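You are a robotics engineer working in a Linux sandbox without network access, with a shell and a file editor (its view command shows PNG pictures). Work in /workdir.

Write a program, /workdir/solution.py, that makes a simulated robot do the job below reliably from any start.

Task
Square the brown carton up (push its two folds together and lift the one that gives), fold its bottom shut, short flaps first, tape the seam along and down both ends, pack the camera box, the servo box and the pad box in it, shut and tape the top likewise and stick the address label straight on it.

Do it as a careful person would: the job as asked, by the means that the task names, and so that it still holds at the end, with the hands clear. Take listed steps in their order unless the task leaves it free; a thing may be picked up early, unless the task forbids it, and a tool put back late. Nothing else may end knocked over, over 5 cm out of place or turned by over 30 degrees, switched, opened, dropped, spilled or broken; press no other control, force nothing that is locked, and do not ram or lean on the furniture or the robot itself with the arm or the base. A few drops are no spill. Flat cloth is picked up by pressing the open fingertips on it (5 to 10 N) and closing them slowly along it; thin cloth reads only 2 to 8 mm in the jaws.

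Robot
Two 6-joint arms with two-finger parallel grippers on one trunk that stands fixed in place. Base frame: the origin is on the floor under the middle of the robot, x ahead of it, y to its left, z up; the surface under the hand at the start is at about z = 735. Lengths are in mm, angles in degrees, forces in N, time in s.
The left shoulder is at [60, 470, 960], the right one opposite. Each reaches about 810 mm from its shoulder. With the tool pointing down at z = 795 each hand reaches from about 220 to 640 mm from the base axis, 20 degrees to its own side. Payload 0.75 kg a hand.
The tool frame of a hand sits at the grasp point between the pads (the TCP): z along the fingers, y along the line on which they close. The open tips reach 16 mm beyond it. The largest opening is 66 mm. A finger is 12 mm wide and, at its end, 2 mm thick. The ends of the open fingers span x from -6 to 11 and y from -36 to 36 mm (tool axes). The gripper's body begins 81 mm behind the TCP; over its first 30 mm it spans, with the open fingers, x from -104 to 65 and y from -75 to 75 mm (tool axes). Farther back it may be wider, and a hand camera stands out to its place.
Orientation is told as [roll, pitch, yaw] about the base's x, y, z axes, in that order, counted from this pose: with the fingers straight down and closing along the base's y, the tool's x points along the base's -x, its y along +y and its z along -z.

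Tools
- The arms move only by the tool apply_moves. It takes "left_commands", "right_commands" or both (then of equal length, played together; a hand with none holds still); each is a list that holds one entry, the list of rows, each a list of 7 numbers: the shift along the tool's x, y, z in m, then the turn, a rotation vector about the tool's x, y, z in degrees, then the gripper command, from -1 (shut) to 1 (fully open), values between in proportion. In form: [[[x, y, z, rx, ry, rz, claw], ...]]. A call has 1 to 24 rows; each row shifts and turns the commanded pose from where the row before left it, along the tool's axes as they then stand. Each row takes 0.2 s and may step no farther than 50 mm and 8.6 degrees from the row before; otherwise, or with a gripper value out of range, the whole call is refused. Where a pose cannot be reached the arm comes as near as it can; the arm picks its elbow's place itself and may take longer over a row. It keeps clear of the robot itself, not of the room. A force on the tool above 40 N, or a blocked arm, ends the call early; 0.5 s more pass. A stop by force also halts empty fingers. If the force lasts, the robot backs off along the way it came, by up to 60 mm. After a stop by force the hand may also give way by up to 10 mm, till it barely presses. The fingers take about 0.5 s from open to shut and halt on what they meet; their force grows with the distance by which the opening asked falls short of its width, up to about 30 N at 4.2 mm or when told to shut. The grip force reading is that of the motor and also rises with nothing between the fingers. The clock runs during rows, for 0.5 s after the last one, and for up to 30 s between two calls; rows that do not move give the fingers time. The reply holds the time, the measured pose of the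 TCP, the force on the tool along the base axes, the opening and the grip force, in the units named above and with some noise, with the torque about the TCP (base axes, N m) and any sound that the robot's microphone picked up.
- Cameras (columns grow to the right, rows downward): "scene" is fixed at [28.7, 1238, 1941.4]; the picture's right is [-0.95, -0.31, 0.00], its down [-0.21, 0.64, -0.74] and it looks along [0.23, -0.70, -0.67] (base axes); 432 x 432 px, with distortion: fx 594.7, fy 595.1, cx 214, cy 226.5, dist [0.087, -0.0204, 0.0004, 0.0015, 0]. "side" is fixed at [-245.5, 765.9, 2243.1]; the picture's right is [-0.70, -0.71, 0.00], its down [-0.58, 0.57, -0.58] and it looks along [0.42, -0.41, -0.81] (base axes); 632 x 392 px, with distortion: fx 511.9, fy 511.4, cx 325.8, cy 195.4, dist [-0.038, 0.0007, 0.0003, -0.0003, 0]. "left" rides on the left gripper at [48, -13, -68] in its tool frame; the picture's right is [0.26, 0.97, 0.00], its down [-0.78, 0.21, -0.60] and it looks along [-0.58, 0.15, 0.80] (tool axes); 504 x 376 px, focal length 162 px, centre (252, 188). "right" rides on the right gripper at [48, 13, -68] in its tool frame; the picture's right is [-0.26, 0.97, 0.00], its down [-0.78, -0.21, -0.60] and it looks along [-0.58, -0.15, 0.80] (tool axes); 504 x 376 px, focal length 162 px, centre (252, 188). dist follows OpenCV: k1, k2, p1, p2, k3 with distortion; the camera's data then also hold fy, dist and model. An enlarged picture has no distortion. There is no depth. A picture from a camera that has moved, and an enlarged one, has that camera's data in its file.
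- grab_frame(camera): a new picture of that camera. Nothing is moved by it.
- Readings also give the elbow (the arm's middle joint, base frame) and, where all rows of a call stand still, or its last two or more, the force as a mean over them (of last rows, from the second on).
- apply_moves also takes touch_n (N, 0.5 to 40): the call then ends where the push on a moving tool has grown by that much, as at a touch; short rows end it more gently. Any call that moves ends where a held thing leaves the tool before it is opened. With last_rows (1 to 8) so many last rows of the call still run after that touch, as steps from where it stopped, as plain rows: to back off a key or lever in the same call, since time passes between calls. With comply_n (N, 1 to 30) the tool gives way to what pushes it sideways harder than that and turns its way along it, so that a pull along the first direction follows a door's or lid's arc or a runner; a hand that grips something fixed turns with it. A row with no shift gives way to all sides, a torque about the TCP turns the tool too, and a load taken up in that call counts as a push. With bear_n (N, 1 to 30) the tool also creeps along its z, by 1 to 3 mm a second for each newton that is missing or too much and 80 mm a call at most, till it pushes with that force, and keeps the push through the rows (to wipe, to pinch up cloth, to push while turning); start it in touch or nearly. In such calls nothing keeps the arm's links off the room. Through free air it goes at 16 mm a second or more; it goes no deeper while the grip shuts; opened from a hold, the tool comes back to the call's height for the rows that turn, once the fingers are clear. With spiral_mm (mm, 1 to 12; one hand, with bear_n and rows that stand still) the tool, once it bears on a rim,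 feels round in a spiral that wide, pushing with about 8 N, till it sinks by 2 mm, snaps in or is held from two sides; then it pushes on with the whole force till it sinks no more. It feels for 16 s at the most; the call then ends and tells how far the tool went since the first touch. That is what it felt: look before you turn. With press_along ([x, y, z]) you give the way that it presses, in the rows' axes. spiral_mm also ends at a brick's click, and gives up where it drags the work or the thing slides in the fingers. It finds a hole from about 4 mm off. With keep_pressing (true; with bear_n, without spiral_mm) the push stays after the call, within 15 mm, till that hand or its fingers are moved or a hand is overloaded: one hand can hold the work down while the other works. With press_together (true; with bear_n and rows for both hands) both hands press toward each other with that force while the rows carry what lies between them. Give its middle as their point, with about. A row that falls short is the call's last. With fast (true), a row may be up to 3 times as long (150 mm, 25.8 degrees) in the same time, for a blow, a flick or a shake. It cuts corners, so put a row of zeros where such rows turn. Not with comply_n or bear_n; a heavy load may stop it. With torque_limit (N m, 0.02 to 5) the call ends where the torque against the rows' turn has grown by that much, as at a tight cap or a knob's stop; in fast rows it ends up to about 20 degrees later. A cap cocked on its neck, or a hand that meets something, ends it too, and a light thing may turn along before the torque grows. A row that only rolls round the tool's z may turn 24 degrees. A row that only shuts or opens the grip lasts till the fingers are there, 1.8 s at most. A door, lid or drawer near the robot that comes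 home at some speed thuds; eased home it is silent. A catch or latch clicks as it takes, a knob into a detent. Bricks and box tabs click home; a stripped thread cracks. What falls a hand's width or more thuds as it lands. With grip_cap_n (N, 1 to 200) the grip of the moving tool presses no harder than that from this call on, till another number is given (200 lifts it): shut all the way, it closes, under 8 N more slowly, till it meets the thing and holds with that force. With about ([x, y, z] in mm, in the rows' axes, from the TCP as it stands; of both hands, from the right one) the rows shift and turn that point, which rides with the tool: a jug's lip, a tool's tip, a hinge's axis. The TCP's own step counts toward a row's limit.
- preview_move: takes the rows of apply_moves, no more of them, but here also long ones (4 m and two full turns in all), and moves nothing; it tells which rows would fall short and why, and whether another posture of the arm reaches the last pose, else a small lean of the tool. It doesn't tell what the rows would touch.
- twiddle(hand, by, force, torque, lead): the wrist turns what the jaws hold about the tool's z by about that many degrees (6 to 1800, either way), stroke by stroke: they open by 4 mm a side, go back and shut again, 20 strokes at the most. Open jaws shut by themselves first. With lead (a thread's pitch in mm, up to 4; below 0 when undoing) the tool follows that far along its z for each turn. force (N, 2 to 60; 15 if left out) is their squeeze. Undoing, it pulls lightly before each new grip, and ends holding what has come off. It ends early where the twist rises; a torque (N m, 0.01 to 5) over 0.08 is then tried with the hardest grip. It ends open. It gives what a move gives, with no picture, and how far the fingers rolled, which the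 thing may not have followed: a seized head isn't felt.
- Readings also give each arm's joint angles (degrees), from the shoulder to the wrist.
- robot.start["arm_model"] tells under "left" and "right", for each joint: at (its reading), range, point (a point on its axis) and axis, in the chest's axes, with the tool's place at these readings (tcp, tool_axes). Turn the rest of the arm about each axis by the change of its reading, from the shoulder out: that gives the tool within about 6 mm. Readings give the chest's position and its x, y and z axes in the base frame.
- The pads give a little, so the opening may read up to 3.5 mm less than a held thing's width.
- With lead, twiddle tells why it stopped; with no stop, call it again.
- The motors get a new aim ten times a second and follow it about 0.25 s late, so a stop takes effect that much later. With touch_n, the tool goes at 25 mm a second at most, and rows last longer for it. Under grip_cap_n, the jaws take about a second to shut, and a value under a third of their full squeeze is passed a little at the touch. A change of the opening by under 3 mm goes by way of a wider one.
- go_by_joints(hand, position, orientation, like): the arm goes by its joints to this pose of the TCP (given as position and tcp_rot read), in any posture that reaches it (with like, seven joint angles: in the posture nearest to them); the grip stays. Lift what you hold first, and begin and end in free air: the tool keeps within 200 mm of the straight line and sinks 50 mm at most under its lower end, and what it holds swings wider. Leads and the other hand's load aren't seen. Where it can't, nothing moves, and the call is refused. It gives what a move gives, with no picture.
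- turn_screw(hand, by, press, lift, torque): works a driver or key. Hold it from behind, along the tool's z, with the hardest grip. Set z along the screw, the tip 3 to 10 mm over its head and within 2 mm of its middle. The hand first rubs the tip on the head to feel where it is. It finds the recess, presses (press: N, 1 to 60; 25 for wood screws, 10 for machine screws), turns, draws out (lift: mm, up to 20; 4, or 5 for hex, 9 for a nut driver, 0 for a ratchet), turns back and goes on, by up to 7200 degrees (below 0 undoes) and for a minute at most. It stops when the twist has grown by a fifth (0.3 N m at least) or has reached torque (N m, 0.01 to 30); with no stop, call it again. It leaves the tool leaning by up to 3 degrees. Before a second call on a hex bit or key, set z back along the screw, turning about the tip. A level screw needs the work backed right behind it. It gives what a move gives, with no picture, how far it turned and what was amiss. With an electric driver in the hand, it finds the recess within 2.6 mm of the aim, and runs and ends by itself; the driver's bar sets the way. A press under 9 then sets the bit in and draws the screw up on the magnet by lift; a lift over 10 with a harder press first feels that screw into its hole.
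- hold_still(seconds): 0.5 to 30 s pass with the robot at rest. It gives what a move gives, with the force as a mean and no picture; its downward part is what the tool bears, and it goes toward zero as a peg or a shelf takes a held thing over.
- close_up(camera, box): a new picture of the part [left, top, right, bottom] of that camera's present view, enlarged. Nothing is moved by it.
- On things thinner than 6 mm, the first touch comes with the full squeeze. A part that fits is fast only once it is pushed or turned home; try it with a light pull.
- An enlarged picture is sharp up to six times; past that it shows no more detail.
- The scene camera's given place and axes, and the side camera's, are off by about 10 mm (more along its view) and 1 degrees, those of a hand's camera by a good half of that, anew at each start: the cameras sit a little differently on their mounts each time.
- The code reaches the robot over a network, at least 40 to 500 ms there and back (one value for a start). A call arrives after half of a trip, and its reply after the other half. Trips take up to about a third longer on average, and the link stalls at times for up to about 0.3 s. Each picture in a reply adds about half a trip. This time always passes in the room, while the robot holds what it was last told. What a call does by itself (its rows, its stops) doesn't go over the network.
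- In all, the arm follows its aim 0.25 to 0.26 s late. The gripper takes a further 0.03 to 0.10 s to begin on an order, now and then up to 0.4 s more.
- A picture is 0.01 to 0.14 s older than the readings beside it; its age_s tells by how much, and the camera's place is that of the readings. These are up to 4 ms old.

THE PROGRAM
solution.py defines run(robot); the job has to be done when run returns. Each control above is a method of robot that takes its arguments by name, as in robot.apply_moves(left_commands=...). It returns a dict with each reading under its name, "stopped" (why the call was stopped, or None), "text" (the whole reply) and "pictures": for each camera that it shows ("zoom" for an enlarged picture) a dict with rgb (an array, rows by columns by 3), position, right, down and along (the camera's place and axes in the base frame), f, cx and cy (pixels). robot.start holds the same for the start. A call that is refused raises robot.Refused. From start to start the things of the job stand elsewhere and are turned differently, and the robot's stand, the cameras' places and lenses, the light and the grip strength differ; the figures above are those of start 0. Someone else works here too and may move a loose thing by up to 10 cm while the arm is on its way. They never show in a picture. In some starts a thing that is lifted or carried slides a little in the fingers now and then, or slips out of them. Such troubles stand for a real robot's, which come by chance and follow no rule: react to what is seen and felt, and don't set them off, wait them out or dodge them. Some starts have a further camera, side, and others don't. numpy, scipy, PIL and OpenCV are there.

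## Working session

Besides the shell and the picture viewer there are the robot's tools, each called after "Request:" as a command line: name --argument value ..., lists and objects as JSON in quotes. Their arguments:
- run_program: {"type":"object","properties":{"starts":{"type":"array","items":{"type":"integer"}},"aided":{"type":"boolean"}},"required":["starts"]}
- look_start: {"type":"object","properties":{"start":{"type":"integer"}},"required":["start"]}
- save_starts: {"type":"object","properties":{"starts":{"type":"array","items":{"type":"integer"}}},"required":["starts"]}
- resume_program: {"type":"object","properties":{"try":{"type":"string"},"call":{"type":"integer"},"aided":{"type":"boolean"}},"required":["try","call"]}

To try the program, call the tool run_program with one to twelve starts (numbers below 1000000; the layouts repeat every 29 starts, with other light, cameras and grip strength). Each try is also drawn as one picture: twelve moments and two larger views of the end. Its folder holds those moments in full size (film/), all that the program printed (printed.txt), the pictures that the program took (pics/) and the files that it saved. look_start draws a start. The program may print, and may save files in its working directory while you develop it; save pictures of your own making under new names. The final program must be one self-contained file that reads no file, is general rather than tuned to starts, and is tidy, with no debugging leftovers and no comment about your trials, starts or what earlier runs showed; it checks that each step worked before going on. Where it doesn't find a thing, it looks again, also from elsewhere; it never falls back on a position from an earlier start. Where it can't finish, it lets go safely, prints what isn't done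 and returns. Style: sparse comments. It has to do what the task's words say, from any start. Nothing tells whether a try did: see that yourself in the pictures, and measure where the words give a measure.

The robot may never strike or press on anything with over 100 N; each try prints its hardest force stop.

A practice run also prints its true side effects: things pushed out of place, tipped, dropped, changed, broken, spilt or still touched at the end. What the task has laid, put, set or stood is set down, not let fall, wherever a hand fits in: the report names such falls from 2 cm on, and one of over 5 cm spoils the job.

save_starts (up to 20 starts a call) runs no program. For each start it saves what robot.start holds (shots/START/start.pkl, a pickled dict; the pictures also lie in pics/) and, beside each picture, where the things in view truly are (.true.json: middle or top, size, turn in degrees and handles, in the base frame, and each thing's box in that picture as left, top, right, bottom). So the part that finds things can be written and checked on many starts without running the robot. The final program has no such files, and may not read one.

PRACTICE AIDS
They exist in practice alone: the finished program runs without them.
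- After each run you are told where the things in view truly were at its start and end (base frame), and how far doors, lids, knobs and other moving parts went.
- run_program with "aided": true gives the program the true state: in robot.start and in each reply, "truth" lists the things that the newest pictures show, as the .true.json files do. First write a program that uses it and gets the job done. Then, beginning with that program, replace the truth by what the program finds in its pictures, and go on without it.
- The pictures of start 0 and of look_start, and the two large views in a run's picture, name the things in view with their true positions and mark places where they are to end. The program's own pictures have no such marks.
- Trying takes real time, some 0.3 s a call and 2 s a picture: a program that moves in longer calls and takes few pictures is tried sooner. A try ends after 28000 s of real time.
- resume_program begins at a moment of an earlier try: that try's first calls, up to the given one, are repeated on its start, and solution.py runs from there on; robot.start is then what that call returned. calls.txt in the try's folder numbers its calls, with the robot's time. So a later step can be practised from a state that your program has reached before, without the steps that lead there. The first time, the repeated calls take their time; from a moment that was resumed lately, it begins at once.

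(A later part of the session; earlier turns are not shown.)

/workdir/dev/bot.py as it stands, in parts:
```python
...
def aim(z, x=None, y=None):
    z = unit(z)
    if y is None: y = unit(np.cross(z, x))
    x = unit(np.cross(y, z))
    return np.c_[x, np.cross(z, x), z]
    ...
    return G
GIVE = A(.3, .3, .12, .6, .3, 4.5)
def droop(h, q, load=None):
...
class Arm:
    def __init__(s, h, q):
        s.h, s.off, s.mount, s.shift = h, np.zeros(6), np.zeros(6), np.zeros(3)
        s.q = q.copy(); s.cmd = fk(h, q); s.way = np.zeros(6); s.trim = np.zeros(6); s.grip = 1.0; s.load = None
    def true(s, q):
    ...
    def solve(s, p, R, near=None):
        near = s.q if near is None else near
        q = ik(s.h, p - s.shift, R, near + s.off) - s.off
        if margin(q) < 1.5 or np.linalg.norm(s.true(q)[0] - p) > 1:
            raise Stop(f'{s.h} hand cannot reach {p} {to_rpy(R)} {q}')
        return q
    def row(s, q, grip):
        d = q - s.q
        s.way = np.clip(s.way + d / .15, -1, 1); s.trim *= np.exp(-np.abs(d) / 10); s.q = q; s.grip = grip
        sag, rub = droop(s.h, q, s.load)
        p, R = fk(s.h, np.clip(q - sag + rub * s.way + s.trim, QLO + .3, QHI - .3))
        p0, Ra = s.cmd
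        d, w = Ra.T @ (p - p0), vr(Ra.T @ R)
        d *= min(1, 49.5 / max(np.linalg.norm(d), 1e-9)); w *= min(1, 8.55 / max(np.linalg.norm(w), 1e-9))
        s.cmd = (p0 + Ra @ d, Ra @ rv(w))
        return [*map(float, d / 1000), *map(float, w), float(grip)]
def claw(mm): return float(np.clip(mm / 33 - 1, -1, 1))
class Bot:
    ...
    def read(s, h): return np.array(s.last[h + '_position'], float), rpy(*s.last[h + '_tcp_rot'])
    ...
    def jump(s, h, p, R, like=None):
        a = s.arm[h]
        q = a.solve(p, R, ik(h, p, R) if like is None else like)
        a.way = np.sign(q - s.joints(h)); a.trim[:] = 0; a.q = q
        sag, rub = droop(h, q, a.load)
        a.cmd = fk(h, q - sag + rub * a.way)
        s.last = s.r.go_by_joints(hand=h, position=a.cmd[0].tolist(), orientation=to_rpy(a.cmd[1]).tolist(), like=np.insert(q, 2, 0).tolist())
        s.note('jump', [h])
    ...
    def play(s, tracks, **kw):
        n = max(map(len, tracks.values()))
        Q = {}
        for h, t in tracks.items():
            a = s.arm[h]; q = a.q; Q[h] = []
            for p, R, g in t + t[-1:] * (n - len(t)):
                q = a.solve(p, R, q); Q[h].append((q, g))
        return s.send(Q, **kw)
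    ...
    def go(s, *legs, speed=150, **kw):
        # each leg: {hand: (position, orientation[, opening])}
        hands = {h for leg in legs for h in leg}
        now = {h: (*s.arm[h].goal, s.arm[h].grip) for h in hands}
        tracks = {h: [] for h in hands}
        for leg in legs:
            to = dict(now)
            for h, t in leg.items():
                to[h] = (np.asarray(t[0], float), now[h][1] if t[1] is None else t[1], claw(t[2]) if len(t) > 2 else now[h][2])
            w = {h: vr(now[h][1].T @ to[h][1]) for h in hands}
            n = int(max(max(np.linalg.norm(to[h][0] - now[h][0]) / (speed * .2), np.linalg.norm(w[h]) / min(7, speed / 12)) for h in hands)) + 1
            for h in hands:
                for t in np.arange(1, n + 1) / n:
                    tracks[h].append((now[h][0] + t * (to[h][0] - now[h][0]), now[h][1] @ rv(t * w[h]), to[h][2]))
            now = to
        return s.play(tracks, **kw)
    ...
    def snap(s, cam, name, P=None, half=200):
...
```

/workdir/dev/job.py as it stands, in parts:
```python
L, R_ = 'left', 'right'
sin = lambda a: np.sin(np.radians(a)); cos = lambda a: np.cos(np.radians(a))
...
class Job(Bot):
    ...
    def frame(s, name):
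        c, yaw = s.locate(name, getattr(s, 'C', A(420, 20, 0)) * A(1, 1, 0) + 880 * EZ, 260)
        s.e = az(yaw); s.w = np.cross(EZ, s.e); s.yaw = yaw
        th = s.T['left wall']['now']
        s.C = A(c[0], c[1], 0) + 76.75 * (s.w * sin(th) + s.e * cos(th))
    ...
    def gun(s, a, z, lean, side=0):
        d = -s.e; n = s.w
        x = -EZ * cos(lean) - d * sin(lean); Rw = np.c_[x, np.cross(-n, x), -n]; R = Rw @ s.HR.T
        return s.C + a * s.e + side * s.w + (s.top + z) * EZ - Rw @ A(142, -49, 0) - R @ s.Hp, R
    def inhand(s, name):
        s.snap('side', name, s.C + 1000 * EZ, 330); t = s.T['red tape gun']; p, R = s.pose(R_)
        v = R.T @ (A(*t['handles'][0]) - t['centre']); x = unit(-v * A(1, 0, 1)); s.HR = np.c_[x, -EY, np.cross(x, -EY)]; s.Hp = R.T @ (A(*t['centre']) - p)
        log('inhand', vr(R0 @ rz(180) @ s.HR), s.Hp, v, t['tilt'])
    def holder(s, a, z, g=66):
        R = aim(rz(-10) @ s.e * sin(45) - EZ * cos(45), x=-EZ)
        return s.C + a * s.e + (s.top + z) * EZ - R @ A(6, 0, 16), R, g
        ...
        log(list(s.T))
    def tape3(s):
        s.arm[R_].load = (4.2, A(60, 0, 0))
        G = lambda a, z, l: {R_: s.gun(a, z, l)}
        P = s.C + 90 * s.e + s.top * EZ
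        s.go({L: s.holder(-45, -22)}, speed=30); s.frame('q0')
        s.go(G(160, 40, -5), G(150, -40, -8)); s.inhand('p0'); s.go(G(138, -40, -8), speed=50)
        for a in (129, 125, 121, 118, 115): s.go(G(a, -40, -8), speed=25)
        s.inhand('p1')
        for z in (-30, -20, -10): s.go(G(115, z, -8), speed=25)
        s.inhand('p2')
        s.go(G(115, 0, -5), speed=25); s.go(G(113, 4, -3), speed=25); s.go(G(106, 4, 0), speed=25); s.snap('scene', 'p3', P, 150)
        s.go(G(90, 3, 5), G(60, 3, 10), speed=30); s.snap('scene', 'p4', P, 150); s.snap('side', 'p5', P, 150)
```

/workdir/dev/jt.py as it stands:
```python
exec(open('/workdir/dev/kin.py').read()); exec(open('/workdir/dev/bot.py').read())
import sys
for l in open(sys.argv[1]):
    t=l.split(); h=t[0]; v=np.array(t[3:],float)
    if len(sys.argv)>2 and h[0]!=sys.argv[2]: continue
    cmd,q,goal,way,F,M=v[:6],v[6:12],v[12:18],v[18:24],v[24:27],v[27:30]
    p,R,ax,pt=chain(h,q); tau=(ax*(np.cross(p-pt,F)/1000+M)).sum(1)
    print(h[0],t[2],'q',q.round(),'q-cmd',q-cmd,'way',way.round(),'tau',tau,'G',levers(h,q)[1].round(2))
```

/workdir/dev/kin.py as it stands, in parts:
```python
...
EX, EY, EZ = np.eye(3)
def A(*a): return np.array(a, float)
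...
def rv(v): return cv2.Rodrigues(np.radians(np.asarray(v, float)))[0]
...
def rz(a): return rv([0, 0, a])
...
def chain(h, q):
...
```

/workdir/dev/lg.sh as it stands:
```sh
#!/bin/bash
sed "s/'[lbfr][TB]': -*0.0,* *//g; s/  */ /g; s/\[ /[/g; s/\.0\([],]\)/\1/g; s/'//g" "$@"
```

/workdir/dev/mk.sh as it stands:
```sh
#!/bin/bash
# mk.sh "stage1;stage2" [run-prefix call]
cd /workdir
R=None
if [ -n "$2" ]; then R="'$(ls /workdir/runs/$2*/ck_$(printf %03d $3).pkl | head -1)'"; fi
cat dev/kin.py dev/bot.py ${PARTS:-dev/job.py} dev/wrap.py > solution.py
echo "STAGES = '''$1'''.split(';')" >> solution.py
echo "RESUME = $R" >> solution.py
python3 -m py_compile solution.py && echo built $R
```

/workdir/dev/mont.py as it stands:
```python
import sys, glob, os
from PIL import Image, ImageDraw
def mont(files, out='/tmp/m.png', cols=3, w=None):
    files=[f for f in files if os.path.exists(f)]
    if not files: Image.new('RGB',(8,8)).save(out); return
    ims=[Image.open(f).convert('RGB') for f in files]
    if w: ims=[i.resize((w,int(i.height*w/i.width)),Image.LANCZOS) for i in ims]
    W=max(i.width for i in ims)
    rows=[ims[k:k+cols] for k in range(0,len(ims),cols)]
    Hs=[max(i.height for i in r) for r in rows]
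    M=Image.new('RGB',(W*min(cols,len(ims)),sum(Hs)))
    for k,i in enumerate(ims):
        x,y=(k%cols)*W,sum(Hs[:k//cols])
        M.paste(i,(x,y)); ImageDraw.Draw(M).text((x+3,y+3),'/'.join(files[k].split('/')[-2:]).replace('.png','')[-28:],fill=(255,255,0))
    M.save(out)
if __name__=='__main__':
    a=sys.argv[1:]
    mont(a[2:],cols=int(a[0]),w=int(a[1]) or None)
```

```bash
cd /workdir; dev/lg.sh runs/040_start0/log.txt | cut -c1-170; python3 dev/mont.py 3 400 runs/040_start0/p[0-5].png
```

```text
===== tape3 call 82
148 move l [386.6 22.7 906.9] err [0.9 -7.3 24.4] [-2.5 -1.7 -1. ] F [-0.4 -0.1 14.8] op 65.9 
 truth q0 ([383, -70, 861], -35, 90) {lB: 90, fB: 89, bB: 90.3, lw: 88.7, bw: 91.3, rB: 90, rw: 88.7, fT: 1.4}
150 move r [599.6 -123.8 1043.3] err [0.8 0. -3.7] [-0.4 -0. 0.1] F [1.1 0.4 -1.9] op 21.8 
 truth p0 ([383, -70, 861], -35, 90) {lB: 90, fB: 89.2, bB: 90.3, lw: 88.7, bw: 91.3, rB: 90, rw: 88.7, fT: 1.4}
inhand [-0. 4.2 0. ] [38.9 -16.6 -0.9] [-93.4 16.7 -6.8] 88
152 move r [590.6 -117.1 1047.8] err [0.2 -0.5 0.6] [0.1 -0.2 0. ] F [6.7 3.3 -5.2] op 21.6 
153 move r [583.2 -111.9 1047.8] err [0.1 -0.1 0.3] [-0. -0.1 -0. ] F [6.2 1.8 -6.1] op 21.6 
154 move r [579.9 -109.6 1047.8] err [0.6 -1. 0.6] [-0.2 -0.4 -0. ] F [7.4 2.2 -5.8] op 21.6 
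155 move r [576.6 -107.3 1047.8] err [1.4 -3.2 -0.3] [-0.7 -0.9 -0.3] F [7.2 2.6 -5.2] op 21.6 
156 move r [574.2 -105.6 1047.8] err [3.6 -4.5 -0.1] [-0.9 -1. -0.5] F [7.4 1. -5.8] op 21.6 
157 move r [571.7 -103.9 1047.8] err [3.6 -5.6 0.8] [-1.1 -1.5 -0.6] F [9.1 1.4 -6.4] op 21.6 
 truth p1 ([383, -70, 861], -35, 90) {lB: 90, fB: 89.3, bB: 90.3, lw: 88.7, bw: 91.3, rB: 90, rw: 88.7, fT: 1.4}
inhand [-0. 3.5 0. ] [37.2 -16.5 -1.3] [-92.5 17. -5.7] 90
158 move r [571.5 -103.9 1056. ] err [4.8 -5.7 -1.3] [-1.1 -1. -0.9] F [2.7 -2.7 -7.4] op 21.6 
160 move r [571.5 -103.9 1066. ] err [3.2 -4.6 0.8] [-1.3 -1.5 -0.4] F [2. -1.7 -8.3] op 21.6 
161 move r [571.5 -103.9 1076. ] err [2.4 -4.3 -0.1] [-1.4 -1.7 -0.3] F [3. -2.4 -8.4] op 21.6 
 truth p2 ([383, -70, 861], -35, 90) {lB: 90, fB: 89.3, bB: 90.3, lw: 88.7, bw: 91.3, rB: 90, rw: 88.7, fT: 1.4}
inhand [-0. 3.3 0. ] [36.6 -16.6 -1.8] [-92.6 17.3 -5.4] 90
163 move r [564.1 -98.4 1088.3] err [1.3 -2.6 6. ] [-0.3 -1.2 -0.1] F [7. 2.6 -3.5] op 21.6 
164 move r [557.4 -93.7 1093.8] err [2. -4.1 3.1] [0. -0.8 -0.4] F [7.1 1.5 -5.3] op 21.6 
166 move r [544.1 -84.4 1095.8] err [2.2 -4.3 8. ] [-0. -1.4 -0.4] F [7.1 2.2 -2.6] op 21.6 
 truth p3 ([383, -70, 861], -35, 90) {lB: 90, fB: 89.3, bB: 90.3, lw: 88.7, bw: 91.3, rB: 90, rw: 88.7, }
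170 move r [480.6 -39.9 1097.7] err [-0.3 -2.2 9.8] [0.6 -0.9 -0.2] F [5.5 3.8 -2.1] op 21.6 
 truth p4 ([383, -70, 861], -35, 90) {lB: 90, fB: 90.3, bB: 90.3, lw: 88.7, bw: 91.3, rw: 88.7, }
 truth p5 ([383, -70, 861], -35, 90) {lB: 90, fB: 90.3, bB: 90.3, lw: 88.7, bw: 91.3, rB: 90, rw: 88.7, }
===== done tape3 call 104
```

View /tmp/m.png

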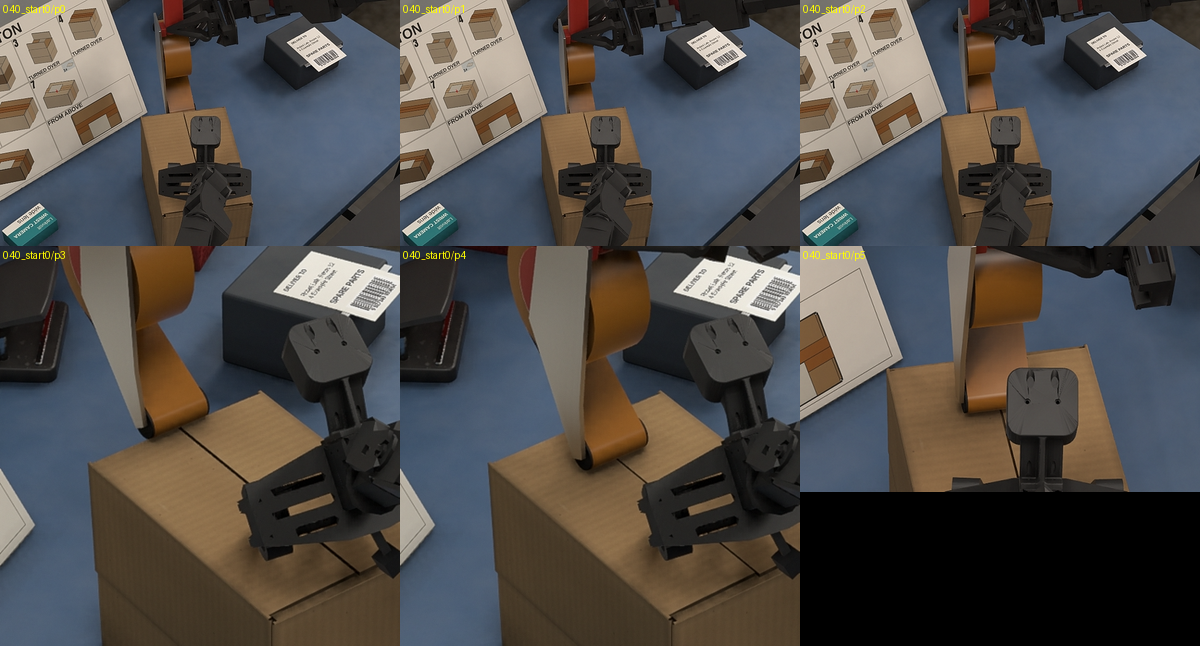

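```bash
cd /workdir; cat >> dev/job.py <<'E'
    def tape4(s):
        s.arm[R_].load = (4.2, A(60, 0, 0))
        G = lambda a, z, l: {R_: s.gun(a, z, l)}
        P = s.C + 90 * s.e + s.top * EZ
        s.go({L: s.holder(-45, -34)}, speed=30); s.frame('q0')
        l = -25
        s.go(G(160, 40, -5), G(150, -35, l)); s.inhand('p0'); s.go(G(138, -35, l), speed=50)
        HR, Hp = s.HR, s.Hp
        for a in (122, 117, 112, 107, 102, 97, 92):
            s.go(G(a, -35, l), speed=25); s.inhand('p1'); s.HR, s.Hp = HR, Hp
            if 'rip' in s.last['text']: break
E
sed -i "s/log('inhand', vr(R0 @ rz(180) @ s.HR), s.Hp, v, t\['tilt'\])/log('inhand', vr(R0 @ rz(180) @ s.HR), s.Hp, 'twist %.1f' % (np.degrees(np.arctan2(v[1], np.hypot(v[0], v[2]))) - 10.4), t['tilt'])/" dev/job.py
dev/mk.sh "tape4" 035 82
```

```text
built '/workdir/runs/035_start0/ck_082.pkl'
```

Request:
resume_program --try "035_start0" --call 82 --aided true

```text
start 0: the program ran to its end; ended at 154 s after 7 calls; force stops 0; side effects: carton back bottom is still touched; carton front bottom is still touched; pk gun is still touched; picture: runs/041_start0/film.png
truly, at the start (base frame, mm): brown carton middle [361.0, 96.0, 737.0], turned -94.0 degrees; camera box middle [613.0, 236.0, 752.0], turned 89.0 degrees; brown carton inside top [317.0, 99.0, 813.0], turned -94.0 degrees; servo box middle [523.0, 282.0, 755.0], turned -104.0 degrees; pad box middle [439.0, 391.0, 751.0], turned 6.0 degrees; address label middle [498.0, -450.0, 810.0], turned -100.0 degrees; ball of twine middle [435.0, 520.0, 770.0], turned -90.0 degrees; brown carton back bottom flap middle [261.0, -47.0, 746.0], turned to 0.0 degrees (shut 90.0, open 0.0); brown carton back wall middle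 [350.0, -54.0, 746.0], turned to 178.0 degrees (shut 90.0, open 0.0); brown carton left wall middle [364.0, 131.0, 743.0], turned to 2.0 degrees (shut 90.0, open 0.0); brown carton left top flap middle [449.0, 124.0, 743.0], turned to 0.0 degrees (shut 90.0, open 0.0); brown carton back top flap middle [438.0, -61.0, 746.0], turned to 0.0 degrees (shut 90.0, open 0.0); brown carton front bottom flap middle [273.0, 103.0, 737.0], turned to 0.0 degrees (shut 90.0, open 0.0); brown carton left bottom flap middle [279.0, 137.0, 743.0], turned to 0.0 degrees (shut 90.0, open 0.0); brown carton front top flap middle [450.0, 89.0, 737.0], turned to 0.0 degrees (shut 90.0, open 0.0); red tape gun middle [433.0, -275.0, 764.0], turned -5.0 degrees
truly, at the end (base frame, mm): brown carton middle [383.0, -70.0, 861.0], turned -35.0 degrees; camera box middle [613.0, 236.0, 752.0], turned 89.0 degrees; brown carton inside top [427.0, -7.0, 906.0], turned -35.0 degrees; servo box middle [523.0, 282.0, 755.0], turned -104.0 degrees; pad box middle [439.0, 391.0, 751.0], turned 6.0 degrees; address label middle [498.0, -450.0, 810.0], turned -100.0 degrees; brown carton left bottom flap middle [368.0, 34.0, 908.0], turned to 90.0 degrees (shut 90.0, open 0.0); brown carton front bottom flap middle [405.0, -39.0, 912.0], turned to 89.9 degrees (shut 90.0, open 0.0); red tape gun middle [616.0, -141.0, 988.0], turned 144.0 degrees; brown carton back bottom flap middle [452.0, 23.0, 912.0], turned to 90.3 degrees (shut 90.0, open 0.0); brown carton left wall middle [337.0, 57.0, 861.0], turned to 88.7 degrees (shut 90.0, open 0.0); brown carton back wall middle [474.0, 54.0, 861.0], turned to 91.3 degrees (shut 90.0, open 0.0); brown carton right bottom flap middle [489.0, -50.0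, 908.0], turned to 90.0 degrees (shut 90.0, open 0.0); brown carton right wall middle [520.0, -72.0, 861.0], turned to 88.7 degrees (shut 90.0, open 0.0); brown carton left top flap middle [337.0, 57.0, 776.0], turned to -0.0 degrees (shut 90.0, open 0.0); brown carton front top flap middle [383.0, -69.0, 773.0], turned to 1.4 degrees (shut 90.0, open 0.0)
truly, parts that move: brown carton back bottom flap turns from 90 (shut) to 0 (open) degrees: 0 at the start, 0 to 90.3 on the way, 90.3 at the end; brown carton back wall turns from 90 (shut) to 0 (open) degrees: 178 at the start, 91.3 to 178 on the way, 91.3 at the end; brown carton left wall turns from 90 (shut) to 0 (open) degrees: 2 at the start, 2 to 88.7 on the way, 88.7 at the end; brown carton left top flap turns from 90 (shut) to 0 (open) degrees: 0 at the start, 0 to 0 on the way, -0 at the end; brown carton back top flap turns from 90 (shut) to 0 (open) degrees: 0 at the start, 0 to 0 on the way, -0 at the end; brown carton front bottom flap turns from 90 (shut) to 0 (open) degrees: 0 at the start, 0 to 89.9 on the way, 89.9 at the end; brown carton left bottom flap turns from 90 (shut) to 0 (open) degrees: 0 at the start, 0 to 90 on the way, 90 at the end; brown carton front top flap turns from 90 (shut) to 0 (open) degrees: 0 at the start, 0 to 1.4 on the way, 1.4 at the end
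```

```bash
cd /workdir; dev/lg.sh runs/041_start0/log.txt | cut -c1-130; python3 dev/jt.py runs/041*/rec.txt | dev/lg.sh
```

```text
===== tape4 call 82
148 move l [386.6 22.7 894.9] err [2. -10.1 35.9] [-3.4 -2.8 -1.5] F [-1. -0.1 19.3] op 65.9 
 truth q0 ([383, -70, 861], -35, 90) {lB: 90, fB: 89.3, bB: 90.3, lw: 88.7, bw: 91.3, rB: 90, rw: 88.7, fT: 1.4}
151 move r [638.3 -150.9 1024.3] err [-1. 1.6 -3.4] [-0.3 0.5 -0.3] F [-6.8 -1.8 -3.4] op 21.8 
 truth p0 ([383, -70, 861], -35, 90) {lB: 90, fB: 89.8, bB: 90.3, lw: 88.7, bw: 91.3, rB: 90, rw: 88.7, fT: 1.4}
inhand [-0. 2. 0.] [33.8 -15.7 -2.4] twist 0.2 87
152 move r [629. -144.2 1023.5] err [-0.9 0.2 1.3] [-0.3 -0.3 0.1] F [7.7 3.1 -5.1] op 21.8 
154 move r [615.9 -135.1 1023.5] err [1.8 -2.4 1.5] [-0.4 -0.7 -0.3] F [7.3 1. -6.6] op 21.8 
 truth p1 ([383, -70, 861], -35, 90) {lB: 90, fB: 89.9, bB: 90.3, lw: 88.7, bw: 91.3, rB: 90, rw: 88.7, fT: 1.4}
inhand [-0. 2.1 0. ] [33.5 -15.7 -2.8] twist 0.4 90
===== done tape4 call 89
l 0 q [56. 20. 103. -42. 10. 52.] q-cmd [-0. -2.8 -1. -0.1 -0.7 -1. ] way [1. 1. 1. -1. -1. 1.] tau [0.4 -10.8 -7.6 -0.5 -1.9 -0.1] G 1.06
r 0 q [19. 36. 80. -70. -41. 78.] q-cmd [0.6 0.6 1.5 -0.6 1.1 -0.6] way [-1. 1. -1. 1. -1. 1.] tau [1.1 1.8 2.5 -0.8 -0.3 -0.1] G 1.29
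r 0 q [20. 35. 83. -62. -43. 70.] q-cmd [-0.2 3.8 0.2 -1. 0.6 -0.1] way [1. -1. 1. 1. -1. -1.] tau [-0.9 3.8 0.9 -0.1 1.5 -0.1] G 1.27
r 0 q [21. 33. 86. -59. -42. 67.] q-cmd [-0.4 3.9 -0. -0.8 0.1 -0.5] way [1. -1. 1. 1. 1. -1.] tau [-1.8 4.4 1.4 -0.3 1.5 -0.3] G 1.25
```

```bash
cd /workdir; sed -i "s/if 'rip' in s.last\['text'\]: break/if 'heard: rip' in s.last['text']: break/" dev/job.py; dev/mk.sh "tape4" 035 82
```

```text
built '/workdir/runs/035_start0/ck_082.pkl'
```

Request:
resume_program --try "035_start0" --call 82 --aided true

```text
start 0: the program ran to its end; ended at 159 s after 13 calls; force stops 0; side effects: carton back bottom is still touched; carton front bottom is still touched; pk gun is still touched; picture: runs/042_start0/film.png
truly, at the start (base frame, mm): brown carton middle [361.0, 96.0, 737.0], turned -94.0 degrees; camera box middle [613.0, 236.0, 752.0], turned 89.0 degrees; brown carton inside top [317.0, 99.0, 813.0], turned -94.0 degrees; servo box middle [523.0, 282.0, 755.0], turned -104.0 degrees; pad box middle [439.0, 391.0, 751.0], turned 6.0 degrees; address label middle [498.0, -450.0, 810.0], turned -100.0 degrees; ball of twine middle [435.0, 520.0, 770.0], turned -90.0 degrees; brown carton back bottom flap middle [261.0, -47.0, 746.0], turned to 0.0 degrees (shut 90.0, open 0.0); brown carton back wall middle [350.0, -54.0, 746.0], turned to 178.0 degrees (shut 90.0, open 0.0); brown carton left wall middle [364.0, 131.0, 743.0], turned to 2.0 degrees (shut 90.0, open 0.0); brown carton left top flap middle [449.0, 124.0, 743.0], turned to 0.0 degrees (shut 90.0, open 0.0); brown carton back top flap middle [438.0, -61.0, 746.0], turned to 0.0 degrees (shut 90.0, open 0.0); brown carton front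 bottom flap middle [273.0, 103.0, 737.0], turned to 0.0 degrees (shut 90.0, open 0.0); brown carton left bottom flap middle [279.0, 137.0, 743.0], turned to 0.0 degrees (shut 90.0, open 0.0); brown carton front top flap middle [450.0, 89.0, 737.0], turned to 0.0 degrees (shut 90.0, open 0.0); red tape gun middle [433.0, -275.0, 764.0], turned -5.0 degrees
truly, at the end (base frame, mm): brown carton middle [383.0, -70.0, 861.0], turned -35.0 degrees; camera box middle [613.0, 236.0, 752.0], turned 89.0 degrees; brown carton inside top [427.0, -7.0, 906.0], turned -35.0 degrees; servo box middle [523.0, 282.0, 755.0], turned -104.0 degrees; pad box middle [439.0, 391.0, 751.0], turned 6.0 degrees; address label middle [498.0, -450.0, 810.0], turned -100.0 degrees; brown carton left bottom flap middle [368.0, 34.0, 908.0], turned to 90.0 degrees (shut 90.0, open 0.0); brown carton front bottom flap middle [405.0, -38.0, 912.0], turned to 89.9 degrees (shut 90.0, open 0.0); red tape gun middle [610.0, -141.0, 990.0], turned 144.0 degrees; brown carton back bottom flap middle [452.0, 23.0, 912.0], turned to 90.3 degrees (shut 90.0, open 0.0); brown carton left wall middle [337.0, 57.0, 861.0], turned to 88.7 degrees (shut 90.0, open 0.0); brown carton back wall middle [474.0, 54.0, 861.0], turned to 91.3 degrees (shut 90.0, open 0.0); brown carton right bottom flap middle [489.0, -50.0, 908.0], turned to 90.0 degrees (shut 90.0, open 0.0); brown carton right wall middle [520.0, -72.0, 861.0], turned to 88.7 degrees (shut 90.0, open 0.0); brown carton left top flap middle [337.0, 57.0, 776.0], turned to -0.0 degrees (shut 90.0, open 0.0); brown carton front top flap middle [383.0, -69.0, 773.0], turned to 1.4 degrees (shut 90.0, open 0.0)
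truly, parts that move: brown carton back bottom flap turns from 90 (shut) to 0 (open) degrees: 0 at the start, 0 to 90.3 on the way, 90.3 at the end; brown carton back wall turns from 90 (shut) to 0 (open) degrees: 178 at the start, 91.3 to 178 on the way, 91.3 at the end; brown carton left wall turns from 90 (shut) to 0 (open) degrees: 2 at the start, 2 to 88.7 on the way, 88.7 at the end; brown carton left top flap turns from 90 (shut) to 0 (open) degrees: 0 at the start, 0 to 0 on the way, -0 at the end; brown carton back top flap turns from 90 (shut) to 0 (open) degrees: 0 at the start, 0 to 0 on the way, -0 at the end; brown carton front bottom flap turns from 90 (shut) to 0 (open) degrees: 0 at the start, 0 to 89.9 on the way, 89.9 at the end; brown carton left bottom flap turns from 90 (shut) to 0 (open) degrees: 0 at the start, 0 to 90 on the way, 90 at the end; brown carton front top flap turns from 90 (shut) to 0 (open) degrees: 0 at the start, 0 to 1.4 on the way, 1.4 at the end
```

```bash
cd /workdir; dev/lg.sh runs/042_start0/log.txt | cut -c1-110; python3 dev/jt.py runs/042*/rec.txt r | dev/lg.sh
```

```text
===== tape4 call 82
148 move l [386.6 22.7 894.9] err [2. -10.1 35.9] [-3.4 -2.8 -1.5] F [-1. -0.1 19.3] op 65.9 
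 truth q0 ([383, -70, 861], -35, 90) {lB: 90, fB: 89.3, bB: 90.3, lw: 88.7, bw: 91.3, rB: 90, rw: 88.7, fT: 1.
151 move r [638.3 -150.9 1024.3] err [-0.8 2.2 -3.2] [-0.2 0.6 -0.2] F [-6.8 -1.8 -3.3] op 21.8 
 truth p0 ([383, -70, 861], -35, 90) {lB: 90, fB: 89.8, bB: 90.3, lw: 88.7, bw: 91.3, rB: 90, rw: 88.7, fT: 1.
inhand [-0. 2.6 0. ] [34.1 -15.5 -2.2] twist -0.0 87
153 move r [629.3 -144.3 1023.6] err [-0.5 -0.1 1.2] [-0.1 -0.2 0.1] F [7.8 3. -5.1] op 21.8 
154 move r [616.2 -135.2 1023.6] err [1.6 -2.8 1.5] [-0.2 -0.7 -0.3] F [7. 1.2 -6.4] op 21.8 
 truth p1 ([383, -70, 861], -35, 90) {lB: 90, fB: 89.9, bB: 90.3, lw: 88.7, bw: 91.3, rB: 90, rw: 88.7, fT: 1.
inhand [-0. 2.1 0. ] [33.8 -15.6 -2.2] twist 0.0 90
156 move r [612.1 -132.3 1023.6] err [3.4 -5.2 2.1] [-0.5 -1.2 -0.7] F [8.7 0.6 -5.6] op 21.8 
 truth p1 ([383, -70, 861], -35, 90) {lB: 90, fB: 89.9, bB: 90.3, lw: 88.7, bw: 91.3, rB: 90, rw: 88.7, fT: 1.
inhand [-0. 2.4 0. ] [33.5 -15.5 -2.4] twist -0.1 90
157 move r [608. -129.4 1023.6] err [4.7 -8.8 3.2] [-0.8 -1.7 -1. ] F [10.5 0.7 -6. ] op 21.8 
 truth p1 ([383, -70, 861], -35, 90) {lB: 90, fB: 89.9, bB: 90.3, lw: 88.7, bw: 91.3, rB: 90, rw: 88.7, fT: 1.
inhand [-0. 2.4 0. ] [33.3 -16. -2.2] twist 0.6 90
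 SAID 94 [heard: rip]
159 move r [603.9 -126.6 1023.6] err [6.6 -10.3 3.5] [-1.1 -2. -1.3] F [9.4 -1.1 -6.2] op 21.8 
 truth p1 ([383, -70, 861], -35, 90) {lB: 90, fB: 89.9, bB: 90.3, lw: 88.7, bw: 91.3, rB: 90, rw: 88.7, fT: 1.
inhand [-0. 1.9 0. ] [33.6 -16.2 -2.4] twist 0.7 90
===== done tape4 call 95
r 0 q [19. 36. 80. -70. -41. 78.] q-cmd [0.6 0.7 1.3 -0.9 1.1 -0.3] way [-1. 1. -1. 1. -1. 1.] tau [1.1 1.7 2.5 -0.8 -0.3 -0.1] G 1.29
r 0 q [20. 35. 83. -63. -43. 71.] q-cmd [-0.2 3.9 0.2 -0.9 0.5 -0. ] way [1. -1. 1. 1. -1. -1.] tau [-1. 3.8 0.9 -0.1 1.5 -0.1] G 1.27
r 0 q [21. 33. 86. -60. -42. 67.] q-cmd [-0.4 3.9 0.1 -0.5 -0.1 -0.8] way [1. -1. 1. 1. 1. -1.] tau [-1.6 4.3 1.4 -0.3 1.5 -0.2] G 1.25
r 0 q [21. 33. 87. -59. -42. 66.] q-cmd [-0.6 3.8 0.1 -0.4 0.1 -1.4] way [1. -1. 1. 1. 1. -1.] tau [-2.6 3.8 0.8 -0.2 1.7 -0.4] G 1.24
r 0 q [22. 32. 88. -58. -42. 65.] q-cmd [-1. 3.6 0.3 -0.4 0. -1.9] way [1. -1. 1. 1. 1. -1.] tau [-3.1 4.1 0.6 -0.1 1.9 -0.5] G 1.23
r 0 q [22. 31. 88. -57. -41. 64.] q-cmd [-1.2 3.6 0.1 -0.4 0.3 -2.3] way [1. -1. 1. 1. 1. -1.] tau [-3.7 4.1 0.9 -0.3 2. -0.7] G 1.23
```

```bash
cd /workdir; python3 - <<'E'
s=open('dev/bot.py').read()
s=s.replace("GIVE = A(.3, .3, .12, .6, .3, 4.5)","GIVE = A(.35, .28, .12, .8, .3, 4)")
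s=s.replace("s.load = None","s.load = None; s.push = np.zeros(3); s.point = A(0, 0, 16)")
s=s.replace('''    def row(s, q, grip):
        d = q - s.q
''','''    def row(s, q, grip, push=None):
        d = q - s.q
        if push is not None: s.push = push
        p, R, ax, pt = chain(s.h, q)
        lead = GIVE * (ax * np.cross(p + R @ s.point - pt, s.push)).sum(1) / 1000
''')
s=s.replace("np.clip(q - sag + rub * s.way + s.trim,","np.clip(q - sag + rub * s.way + s.trim + lead,")
s=s.replace('''            for p, R, g in t + t[-1:] * (n - len(t)):
                q = a.solve(p, R, q); Q[h].append((q, g))''','''            for p, R, *rest in t + t[-1:] * (n - len(t)):
                q = a.solve(p, R, q); Q[h].append((q, *rest))''')
s=s.replace("now = {h: (*s.arm[h].goal, s.arm[h].grip) for h in hands}","now = {h: (*s.arm[h].goal, s.arm[h].grip, s.arm[h].push) for h in hands}")
s=s.replace("claw(t[2]) if len(t) > 2 else now[h][2])","claw(t[2]) if len(t) > 2 and t[2] is not None else now[h][2], t[3] if len(t) > 3 else np.zeros(3))")
s=s.replace("np.linalg.norm(w[h]) / min(7, speed / 12)) for h in hands)) + 1","np.linalg.norm(w[h]) / min(7, speed / 12), np.linalg.norm(to[h][3] - now[h][3]) / 4) for h in hands)) + 1")
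s=s.replace("now[h][1] @ rv(t * w[h]), to[h][2]))","now[h][1] @ rv(t * w[h]), to[h][2], now[h][3] + t * (to[h][3] - now[h][3])))")
s=s.replace("a.trim[:] = 0; a.q = q\n","a.trim[:] = 0; a.q = q; a.push = np.zeros(3)\n")
open('dev/bot.py','w').write(s)
s=open('dev/job.py').read()
s=s[:s.index('    def tape3')]
s+='''    def G(s, a, z, l, fe=0, fz=0):
        return {R_: (*s.gun(a, z, l), None, fe * s.e + fz * EZ)}
    def tape5(s):
        a = s.arm[R_]; a.load = (4.2, A(60, 0, 0)); G = s.G
        P = s.C + s.top * EZ
        s.go({L: (*s.holder(-45, 0), -20 * EZ)}, speed=30); s.frame('q0')
        l = -25
        s.go(G(160, 40, -5), G(150, -42, l)); s.inhand('p0'); a.point = s.Hp + s.HR @ A(142, -49, 0); s.go(G(135, -42, l), speed=50)
        s.go(G(125, -42, l), G(125, -42, l, -5.5), speed=25)
        for z in (-30, -20, -10, 0): s.go(G(125, z, l, -5.5), speed=25)
        for t in (30, 60, 90): s.go(G(113 + 12 * cos(t), 12 * sin(t), l + t * .15, -5.5 * cos(t), -6.5 * sin(t)), speed=25)
        s.snap('scene', 'p1', P + 90 * s.e, 120)
        for x, l in ((100, -5), (80, 0), (60, 5)): s.go(G(x, 12, l, 0, -7), speed=30)
        s.snap('scene', 'p2', P + 90 * s.e, 120)
    def side(s, up, f=0):
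        R = aim(rz(-45) @ s.e * sin(48) - EZ * cos(48), x=-EZ)
        return {L: (s.C + 20 * s.e + 48 * s.w + (s.top + up) * EZ - R @ A(6, 0, 16), R, 0, -f * EZ)}
    def tape6(s):
        G = s.G; P = s.C + s.top * EZ
        s.go({L: s.holder(-45, 0)}, {L: s.holder(-60, 40)}, speed=60); s.frame('q1')
        p, R, g, f = s.side(60)[L]
        s.go({L: (p + 80 * s.w - 60 * s.e, R, 0)})
        for x, l in ((30, 10), (0, 15), (-40, 20), (-80, 30), (-105, 40)): s.go(G(x, 12, l, 0, -7), speed=40)
        s.frame('q2')
        s.go(s.side(30), s.side(0), s.side(0, 22), speed=80); s.snap('scene', 'p3', P, 220)
        for t in (0, 30, 60, 90): s.go(G(-113 - 12 * sin(t), 12 * cos(t), 45 + t * .12, 5.5 * sin(t), -6.5 * cos(t)), speed=25)
        for z in (-10, -20, -30, -42): s.go(G(-125, z, 57, 5.5), speed=25)
        s.frame('q3'); s.snap('scene', 'p4', P - 110 * s.e, 150)
    def tape7(s):
        G = s.G; P = s.C + s.top * EZ
        for k, (a, z, l) in enumerate(((-128, -42, 57), (-140, -42, 50), (-155, -42, 40), (-170, -42, 30), (-185, -42, 20), (-200, -35, 15), (-215, -25, 10), (-230, -10, 10))):
            s.go(G(a, z, l), speed=40); said = s.last['text']
            s.snap('scene', 'r%d' % k, P - 130 * s.e, 150)
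            if 'snap' in said: break
'''
open('dev/job.py','w').write(s)
E
dev/mk.sh "tape5;tape6;tape7" 035 82;  python3 dev/dry.py | tail -12 | cut -c1-160
```

```text
built '/workdir/runs/035_start0/ck_082.pkl'
===== tape5 call 82
===== done tape5 call 99
===== tape6 call 99
===== done tape6 call 120
===== tape7 call 120
===== done tape7 call 136
```

Request:
resume_program --try "035_start0" --call 82 --aided true

```text
start 0: the program ran to its end; ended at 228 s after 55 calls; force stops 1, the hardest at 48 N; side effects: pk gun is still touched; picture: runs/043_start0/film.png
truly, at the start (base frame, mm): brown carton middle [361.0, 96.0, 737.0], turned -94.0 degrees; camera box middle [613.0, 236.0, 752.0], turned 89.0 degrees; brown carton inside top [317.0, 99.0, 813.0], turned -94.0 degrees; servo box middle [523.0, 282.0, 755.0], turned -104.0 degrees; pad box middle [439.0, 391.0, 751.0], turned 6.0 degrees; address label middle [498.0, -450.0, 810.0], turned -100.0 degrees; ball of twine middle [435.0, 520.0, 770.0], turned -90.0 degrees; brown carton back bottom flap middle [261.0, -47.0, 746.0], turned to 0.0 degrees (shut 90.0, open 0.0); brown carton back wall middle [350.0, -54.0, 746.0], turned to 178.0 degrees (shut 90.0, open 0.0); brown carton left wall middle [364.0, 131.0, 743.0], turned to 2.0 degrees (shut 90.0, open 0.0); brown carton left top flap middle [449.0, 124.0, 743.0], turned to 0.0 degrees (shut 90.0, open 0.0); brown carton back top flap middle [438.0, -61.0, 746.0], turned to 0.0 degrees (shut 90.0, open 0.0); brown carton front bottom flap middle [273.0, 103.0, 737.0], turned to 0.0 degrees (shut 90.0, open 0.0); brown carton left bottom flap middle [279.0, 137.0, 743.0], turned to 0.0 degrees (shut 90.0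, open 0.0); brown carton front top flap middle [450.0, 89.0, 737.0], turned to 0.0 degrees (shut 90.0, open 0.0); red tape gun middle [433.0, -275.0, 764.0], turned -5.0 degrees
truly, at the end (base frame, mm): camera box middle [613.0, 236.0, 752.0], turned 89.0 degrees; brown carton inside top [349.0, 154.0, 906.0], turned -1.0 degrees; servo box middle [523.0, 282.0, 755.0], turned -104.0 degrees; pad box middle [439.0, 391.0, 751.0], turned 6.0 degrees; address label middle [498.0, -450.0, 810.0], turned -100.0 degrees; red tape gun middle [142.0, 169.0, 1050.0], turned 73.0 degrees; brown carton back bottom flap middle [355.0, 192.0, 912.0], turned to 89.8 degrees (shut 90.0, open 0.0); brown carton right bottom flap middle [425.0, 154.0, 908.0], turned to 89.7 degrees (shut 90.0, open 0.0); brown carton front bottom flap middle [348.0, 115.0, 912.0], turned to 90.0 degrees (shut 90.0, open 0.0); brown carton left bottom flap middle [278.0, 153.0, 908.0], turned to 89.7 degrees (shut 90.0, open 0.0); brown carton back wall middle [356.0, 230.0, 861.0], turned to 92.3 degrees (shut 90.0, open 0.0); brown carton right wall middle [463.0, 152.0, 861.0], turned to 87.7 degrees (shut 90.0, open 0.0); brown carton left wall middle [240.0, 156.0, 861.0], turned to 87.7 degrees (shut 90.0, open 0.0); brown carton back top flap middle [356.0, 230.0, 773.0], turned to 0.9 degrees (shut 90.0, open 0.0); brown carton left top flap middle [240.0, 155.0, 777.0], turned to 0.9 degrees (shut 90.0, open 0.0); ball of twine middle [435.0, 520.0, 770.0], turned -90.0 degrees
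truly, parts that move: brown carton back bottom flap turns from 90 (shut) to 0 (open) degrees: 0 at the start, 0 to 90.3 on the way, 89.8 at the end; brown carton back wall turns from 90 (shut) to 0 (open) degrees: 178 at the start, 91.3 to 178 on the way, 92.3 at the end; brown carton left wall turns from 90 (shut) to 0 (open) degrees: 2 at the start, 2 to 88.7 on the way, 87.7 at the end; brown carton left top flap turns from 90 (shut) to 0 (open) degrees: 0 at the start, 0 to 0.9 on the way, 0.9 at the end; brown carton back top flap turns from 90 (shut) to 0 (open) degrees: 0 at the start, 0 to 0.9 on the way, 0.9 at the end; brown carton front bottom flap turns from 90 (shut) to 0 (open) degrees: 0 at the start, 0 to 90.3 on the way, 90 at the end; brown carton left bottom flap turns from 90 (shut) to 0 (open) degrees: 0 at the start, 0 to 90 on the way, 89.7 at the end; brown carton front top flap turns from 90 (shut) to 0 (open) degrees: 0 at the start, 0 to 1.4 on the way, 1.2 at the end
```

```bash
cd /workdir; cat > dev/lg.sh <<'E'
#!/bin/bash
sed "s/'[lbfr][TB]': -*0.0,* *//g; s/  */ /g; s/\[ /[/g; s/\.0\([],]\)/\1/g; s/'//g; s/ SAID [0-9]* \[heard: \([a-z, ]*\)\]/~\1/" "$@" | sed -e ':a;/^~[a-z, ]*$/{N;s/\n/ /;ba}' | grep -v 'SAID.*stops so far[^s]*\]$' 
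E
dev/lg.sh runs/043_start0/log.txt | cut -c1-125; python3 dev/mont.py 4 420 runs/043_start0/p[1-4].png runs/043_start0/r?.png
```

```text
===== tape5 call 82
149 move l [386.6 22.7 928.9] err [-1.5 -0.3 2.7] [0. -0.2 -0.1] F [-1. 1.6 10.9] op 65.9 
 truth q0 ([383, -70, 861], -35, 90) {lB: 89.7, fB: 89.7, bB: 90, lw: 88.7, bw: 91.3, rB: 89.7, rw: 88.7, fT: 1.2}
151 move r [638.3 -150.9 1017.3] err [-0.2 1.6 -4. ] [0. 0.4 -0.1] F [-6.1 -2.2 -2.8] op 21.8 
 truth p0 ([383, -70, 861], -35, 90) {lB: 89.7, fB: 89.8, bB: 90, lw: 88.7, bw: 91.3, rB: 89.7, rw: 88.7, fT: 1.2}
inhand [-0. 2.3 0. ] [34. -16.1 -2.5] twist -0.1 87
153 move r [626.5 -142.2 1016.8] err [0. 0. 1.1] [-0.1 -0.2 0.2] F [8. 2.8 -5.1] op 21.8 
~rip 155 move r [618.3 -136.5 1016.8] err [0.4 -0.6 1.9] [0.4 0.3 -0.3] F [9.2 -1.6 -6.4] op 21.9 
156 move r [618.3 -136.5 1028.8] err [-1.6 1.7 -0.6] [0.5 1.1 0.2] F [3.2 -2.3 -8.1] op 22.3 
157 move r [618.3 -136.5 1038.8] err [-1.9 2.4 -1.1] [0.4 1.1 0.4] F [2.9 -2.1 -7.5] op 22.3 
~rip 159 move r [618.3 -136.5 1048.8] err [-1.2 2.7 -1.1] [0.4 1.2 0.5] F [3.8 -2.8 -7.6] op 22.3 
~rip 160 move r [618.3 -136.5 1058.8] err [-3.5 5.2 5.2] [2. 1.8 0.3] F [5. -1. -5.2] op 22.3 
161 move r [607.4 -128.8 1072.5] err [-3.3 4.5 -0.1] [1. 1.7 0.3] F [8.3 1.8 -3.7] op 22.3 
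163 move r [593.7 -119.2 1083.7] err [-1. 1.6 -4.4] [-0.2 0.7 0.2] F [7.6 1.3 -2.9] op 21.8 
165 move r [578.3 -108.4 1091.1] err [3.2 -3.9 -13.6] [-2.4 -0.8 -0.5] F [7.9 1.5 -4.5] op 21.8 
 truth p1 ([383, -70, 861], -35, 90) {lB: 90, fB: 90.3, bB: 90.3, lw: 88.7, bw: 91.3, rB: 90, rw: 88.7, bT: 0.1}
~rip 167 move r [551.9 -90. 1097.7] err [9.1 -8.5 -14.9] [-3.5 -1.5 -1. ] F [9. 1.3 -5.3] op 22.0 
169 move r [523.1 -69.8 1101.2] err [10.8 -9.6 -15.1] [-3.3 -1.6 -1.3] F [10.3 0.5 -4.9] op 23.0 
171 move r [494. -49.4 1103.4] err [13. -10.5 -15.9] [-3.7 -1.3 -1.3] F [12. 0.6 -5.1] op 24.7 
 truth p2 ([383, -70, 861], -35, 90) {lB: 90, fB: 90.3, bB: 90.3, lw: 88.7, bw: 91.3, rB: 90, rw: 88.7, bT: 0.1}
===== done tape5 call 100
===== tape6 call 100
~rip 174 move l [374.3 31.3 968.9] err [0.4 -1.3 -0.6] [0.1 -0.2 -0.1] F [2.2 -4.3 -1.3] op 65.9 
 truth q1 ([293, -5, 861], -35, 90) {rB: 89.7, bB: 90, fB: 90, rw: 88.7, lB: 89.7, bw: 91.3, lw: 88.7, bT: 0.1, }
177 move l [377.7 192.4 988.5] err [-1.3 0.9 -0.2] [-0. 0.2 -0. ] F [3.3 -1.4 -0.2] op 0.0 
~snap 182 move r [366.7 41.7 1104.2] err [6. 0.7 -18. ] [-1.6 0.6 -0.4] F [-0.9 -5.8 -3.8] op 21.5 
184 move r [329.3 67.9 1103.7] err [14. -3.9 -17. ] [-2.5 -0.7 -1.1] F [2.3 -8.6 -2.8] op 22.3 
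186 move r [283.9 99.7 1101.8] err [19.2 -5.6 -14.6] [-2.7 -1.7 -1.9] F [4.6 -8. -2.5] op 24.6 
188 move r [226.4 140. 1094.1] err [28.9 -8.4 -3.6] [-1.9 -2.8 -3.3] F [9.1 -9.8 1.6] op 26.6 
190 move r [182.6 170.6 1081.2] err [33.1 -8.3 1. ] [-2. -4. -3.5] F [10.9 -9.3 4.1] op 29.2 
 truth q2 ([266, 93, 901], 3, 93) {rw: 87.4, rB: 89.7, bB: 89.9, fB: 89.9, bw: 92.6, lB: 89.7, bT: 0.5, lw: 87.4}
 SAID 110 [stops so far: 1, the hardest at 48 N, stopped in row 5 (left hand): the force on the tool passed its limit at 48 N
193 move l [277.1 224. 928.5] err [79.5 -8.4 87.1] [-3.9 -5. -13.6] F [0.7 0.5 2.4] op 0.0 [-22.9 1.1 -17.4 158.5 12.8 -180.7
 truth p3 {rw: 87.4, rB: 89.7, bB: 89.9, bw: 92.6, fB: 89.9, bT: 0.5, lB: 89.7, lw: 87.4, lT: 0.9}
 SAID 112 [stops so far: 2, the hardest at 48 N, stopped in row 21 (right hand): the arm was blocked; the commanded pose is n
198 move r [66. 163.3 1073.8] err [63.9 -7.9 25.6] [-0.9 -13.6 -10.1] F [1.6 0.1 0.3] op 29.1 [-3.7 -2.2 -1.2 16.2 0.6 -28.5]
 SAID 113 [stops so far: 2, the hardest at 48 N]
203 move r [36.4 161.6 1064.7] err [2.8 1.5 -3.9] [-0.4 3. -1.1] F [-0.3 -0.4 -2.6] op 23.4 
 SAID 114 [stops so far: 2, the hardest at 48 N]
204 move r [23.4 160.9 1053.1] err [8.7 1.5 5.4] [0.6 0.9 -1.6] F [0.4 1.8 -2.1] op 23.4 
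 SAID 115 [stops so far: 2, the hardest at 48 N]
206 move r [13.6 160.4 1039.4] err [8.9 2.4 15.5] [1.9 -1. -1.5] F [-1.7 1.3 -2.2] op 23.4 
 SAID 116 [stops so far: 2, the hardest at 48 N]
207 move r [11. 160.2 1026.7] err [10.1 2.8 15.7] [1.6 -1. -1.6] F [1.2 2.3 -1. ] op 23.4 
 SAID 117 [stops so far: 2, the hardest at 48 N]
208 move r [11. 160.2 1016.7] err [9.2 2.4 16. ] [1.7 -1. -1.4] F [-0.2 1.2 -2.4] op 23.4 
 SAID 118 [stops so far: 2, the hardest at 48 N]
210 move r [11. 160.2 1006.7] err [9. 2.9 13.8] [1.5 -1.1 -1.4] F [-0.2 0.2 -2.4] op 23.4 
 SAID 119 [stops so far: 2, the hardest at 48 N]
211 move r [11. 160.2 994.7] err [8.1 3.7 12.8] [1.5 -1.1 -1.5] F [-0.6 -0.8 -2.5] op 23.4 
 truth q3 ([347, 77, 861], -1, 90) {bB: 89.8, rB: 89.7, fB: 90, lB: 89.7, bw: 92.3, rw: 87.7, lw: 87.7, bT: 0.9, lT: 0.9}
 truth p4 {bB: 89.8, fB: 90, lB: 89.7, bw: 92.3, rw: 87.7, lw: 87.7, bT: 0.9, lT: 0.9}
===== done tape6 call 121
===== tape7 call 121
 SAID 122 [stops so far: 2, the hardest at 48 N]
215 move r [93.9 161.9 994.7] err [-4.3 2.1 8.4] [1.3 1.2 -0.4] F [-0.5 -4.9 -4.6] op 23.4 
 truth r0 {bB: 89.8, fB: 90, lB: 89.7, bw: 92.3, rw: 87.7, lw: 87.7, bT: 0.9, lT: 0.9}
 SAID 124 [stops so far: 2, the hardest at 48 N]
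217 move r [97.9 161.9 1009.5] err [-2.2 0.4 13.9] [1.8 1.2 -0.5] F [0.1 -0.2 -7. ] op 23.4 
 truth r1 {bB: 89.8, fB: 90, lB: 89.7, bw: 92.3, rw: 87.7, lw: 87.7, bT: 0.9, lT: 0.9}
 SAID 126 [stops so far: 2, the hardest at 48 N]
219 move r [108.6 161.7 1027.2] err [-1.2 -0.2 13.7] [1.9 1.3 -0.6] F [0.2 -0.3 -7.6] op 23.4 
 truth r2 {bB: 89.8, fB: 90, lB: 89.7, bw: 92.3, rw: 87.7, lw: 87.7, bT: 0.9, lT: 0.9}
 SAID 128 [stops so far: 2, the hardest at 48 N]
221 move r [122. 161.4 1040.1] err [-1.4 0.4 14.3] [1.8 1.4 -0.5] F [-0.2 -0.5 -7.5] op 23.4 
 truth r3 {bB: 89.8, fB: 90, lB: 89.7, bw: 92.3, rw: 87.7, lw: 87.7, bT: 0.9, lT: 0.9}
 SAID 130 [stops so far: 2, the hardest at 48 N]
223 move r [137.2 161.2 1047.8] err [-1.3 -0.1 13.8] [1.7 1. -0.4] F [2. 0. -7.1] op 23.4 
 truth r4 {bB: 89.8, fB: 90, lB: 89.7, bw: 92.3, rw: 87.7, lw: 87.7, bT: 0.9, lT: 0.9}
 SAID 132 [stops so far: 2, the hardest at 48 N]
224 move r [137.7 161.2 1056.7] err [-1.5 0.2 15.3] [1.8 1.3 -0.3] F [-0.8 1. -7. ] op 22.9 
 truth r5 {bB: 89.8, fB: 90, lB: 89.7, bw: 92.3, rw: 87.7, lw: 87.7, bT: 0.9, lT: 0.9}
 SAID 134 [stops so far: 2, the hardest at 48 N]
226 move r [138.3 161.1 1067.2] err [-1.3 -1.3 14.5] [2. 1.2 -0.4] F [-0.8 -0.2 -8.6] op 22.6 
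 truth r6 {bB: 89.8, fB: 90, lB: 89.7, bw: 92.3, rw: 87.7, lw: 87.7, bT: 0.9, lT: 0.9}
 SAID 136 [stops so far: 2, the hardest at 48 N]
228 move r [123.3 161.4 1082.2] err [-0.6 -1.7 14.2] [1.9 1.4 -0.6] F [0.3 0.1 -7. ] op 22.6 
 truth r7 {bB: 89.8, fB: 90, lB: 89.7, bw: 92.3, rw: 87.7, lw: 87.7, bT: 0.9, lT: 0.9}
===== done tape7 call 137
```

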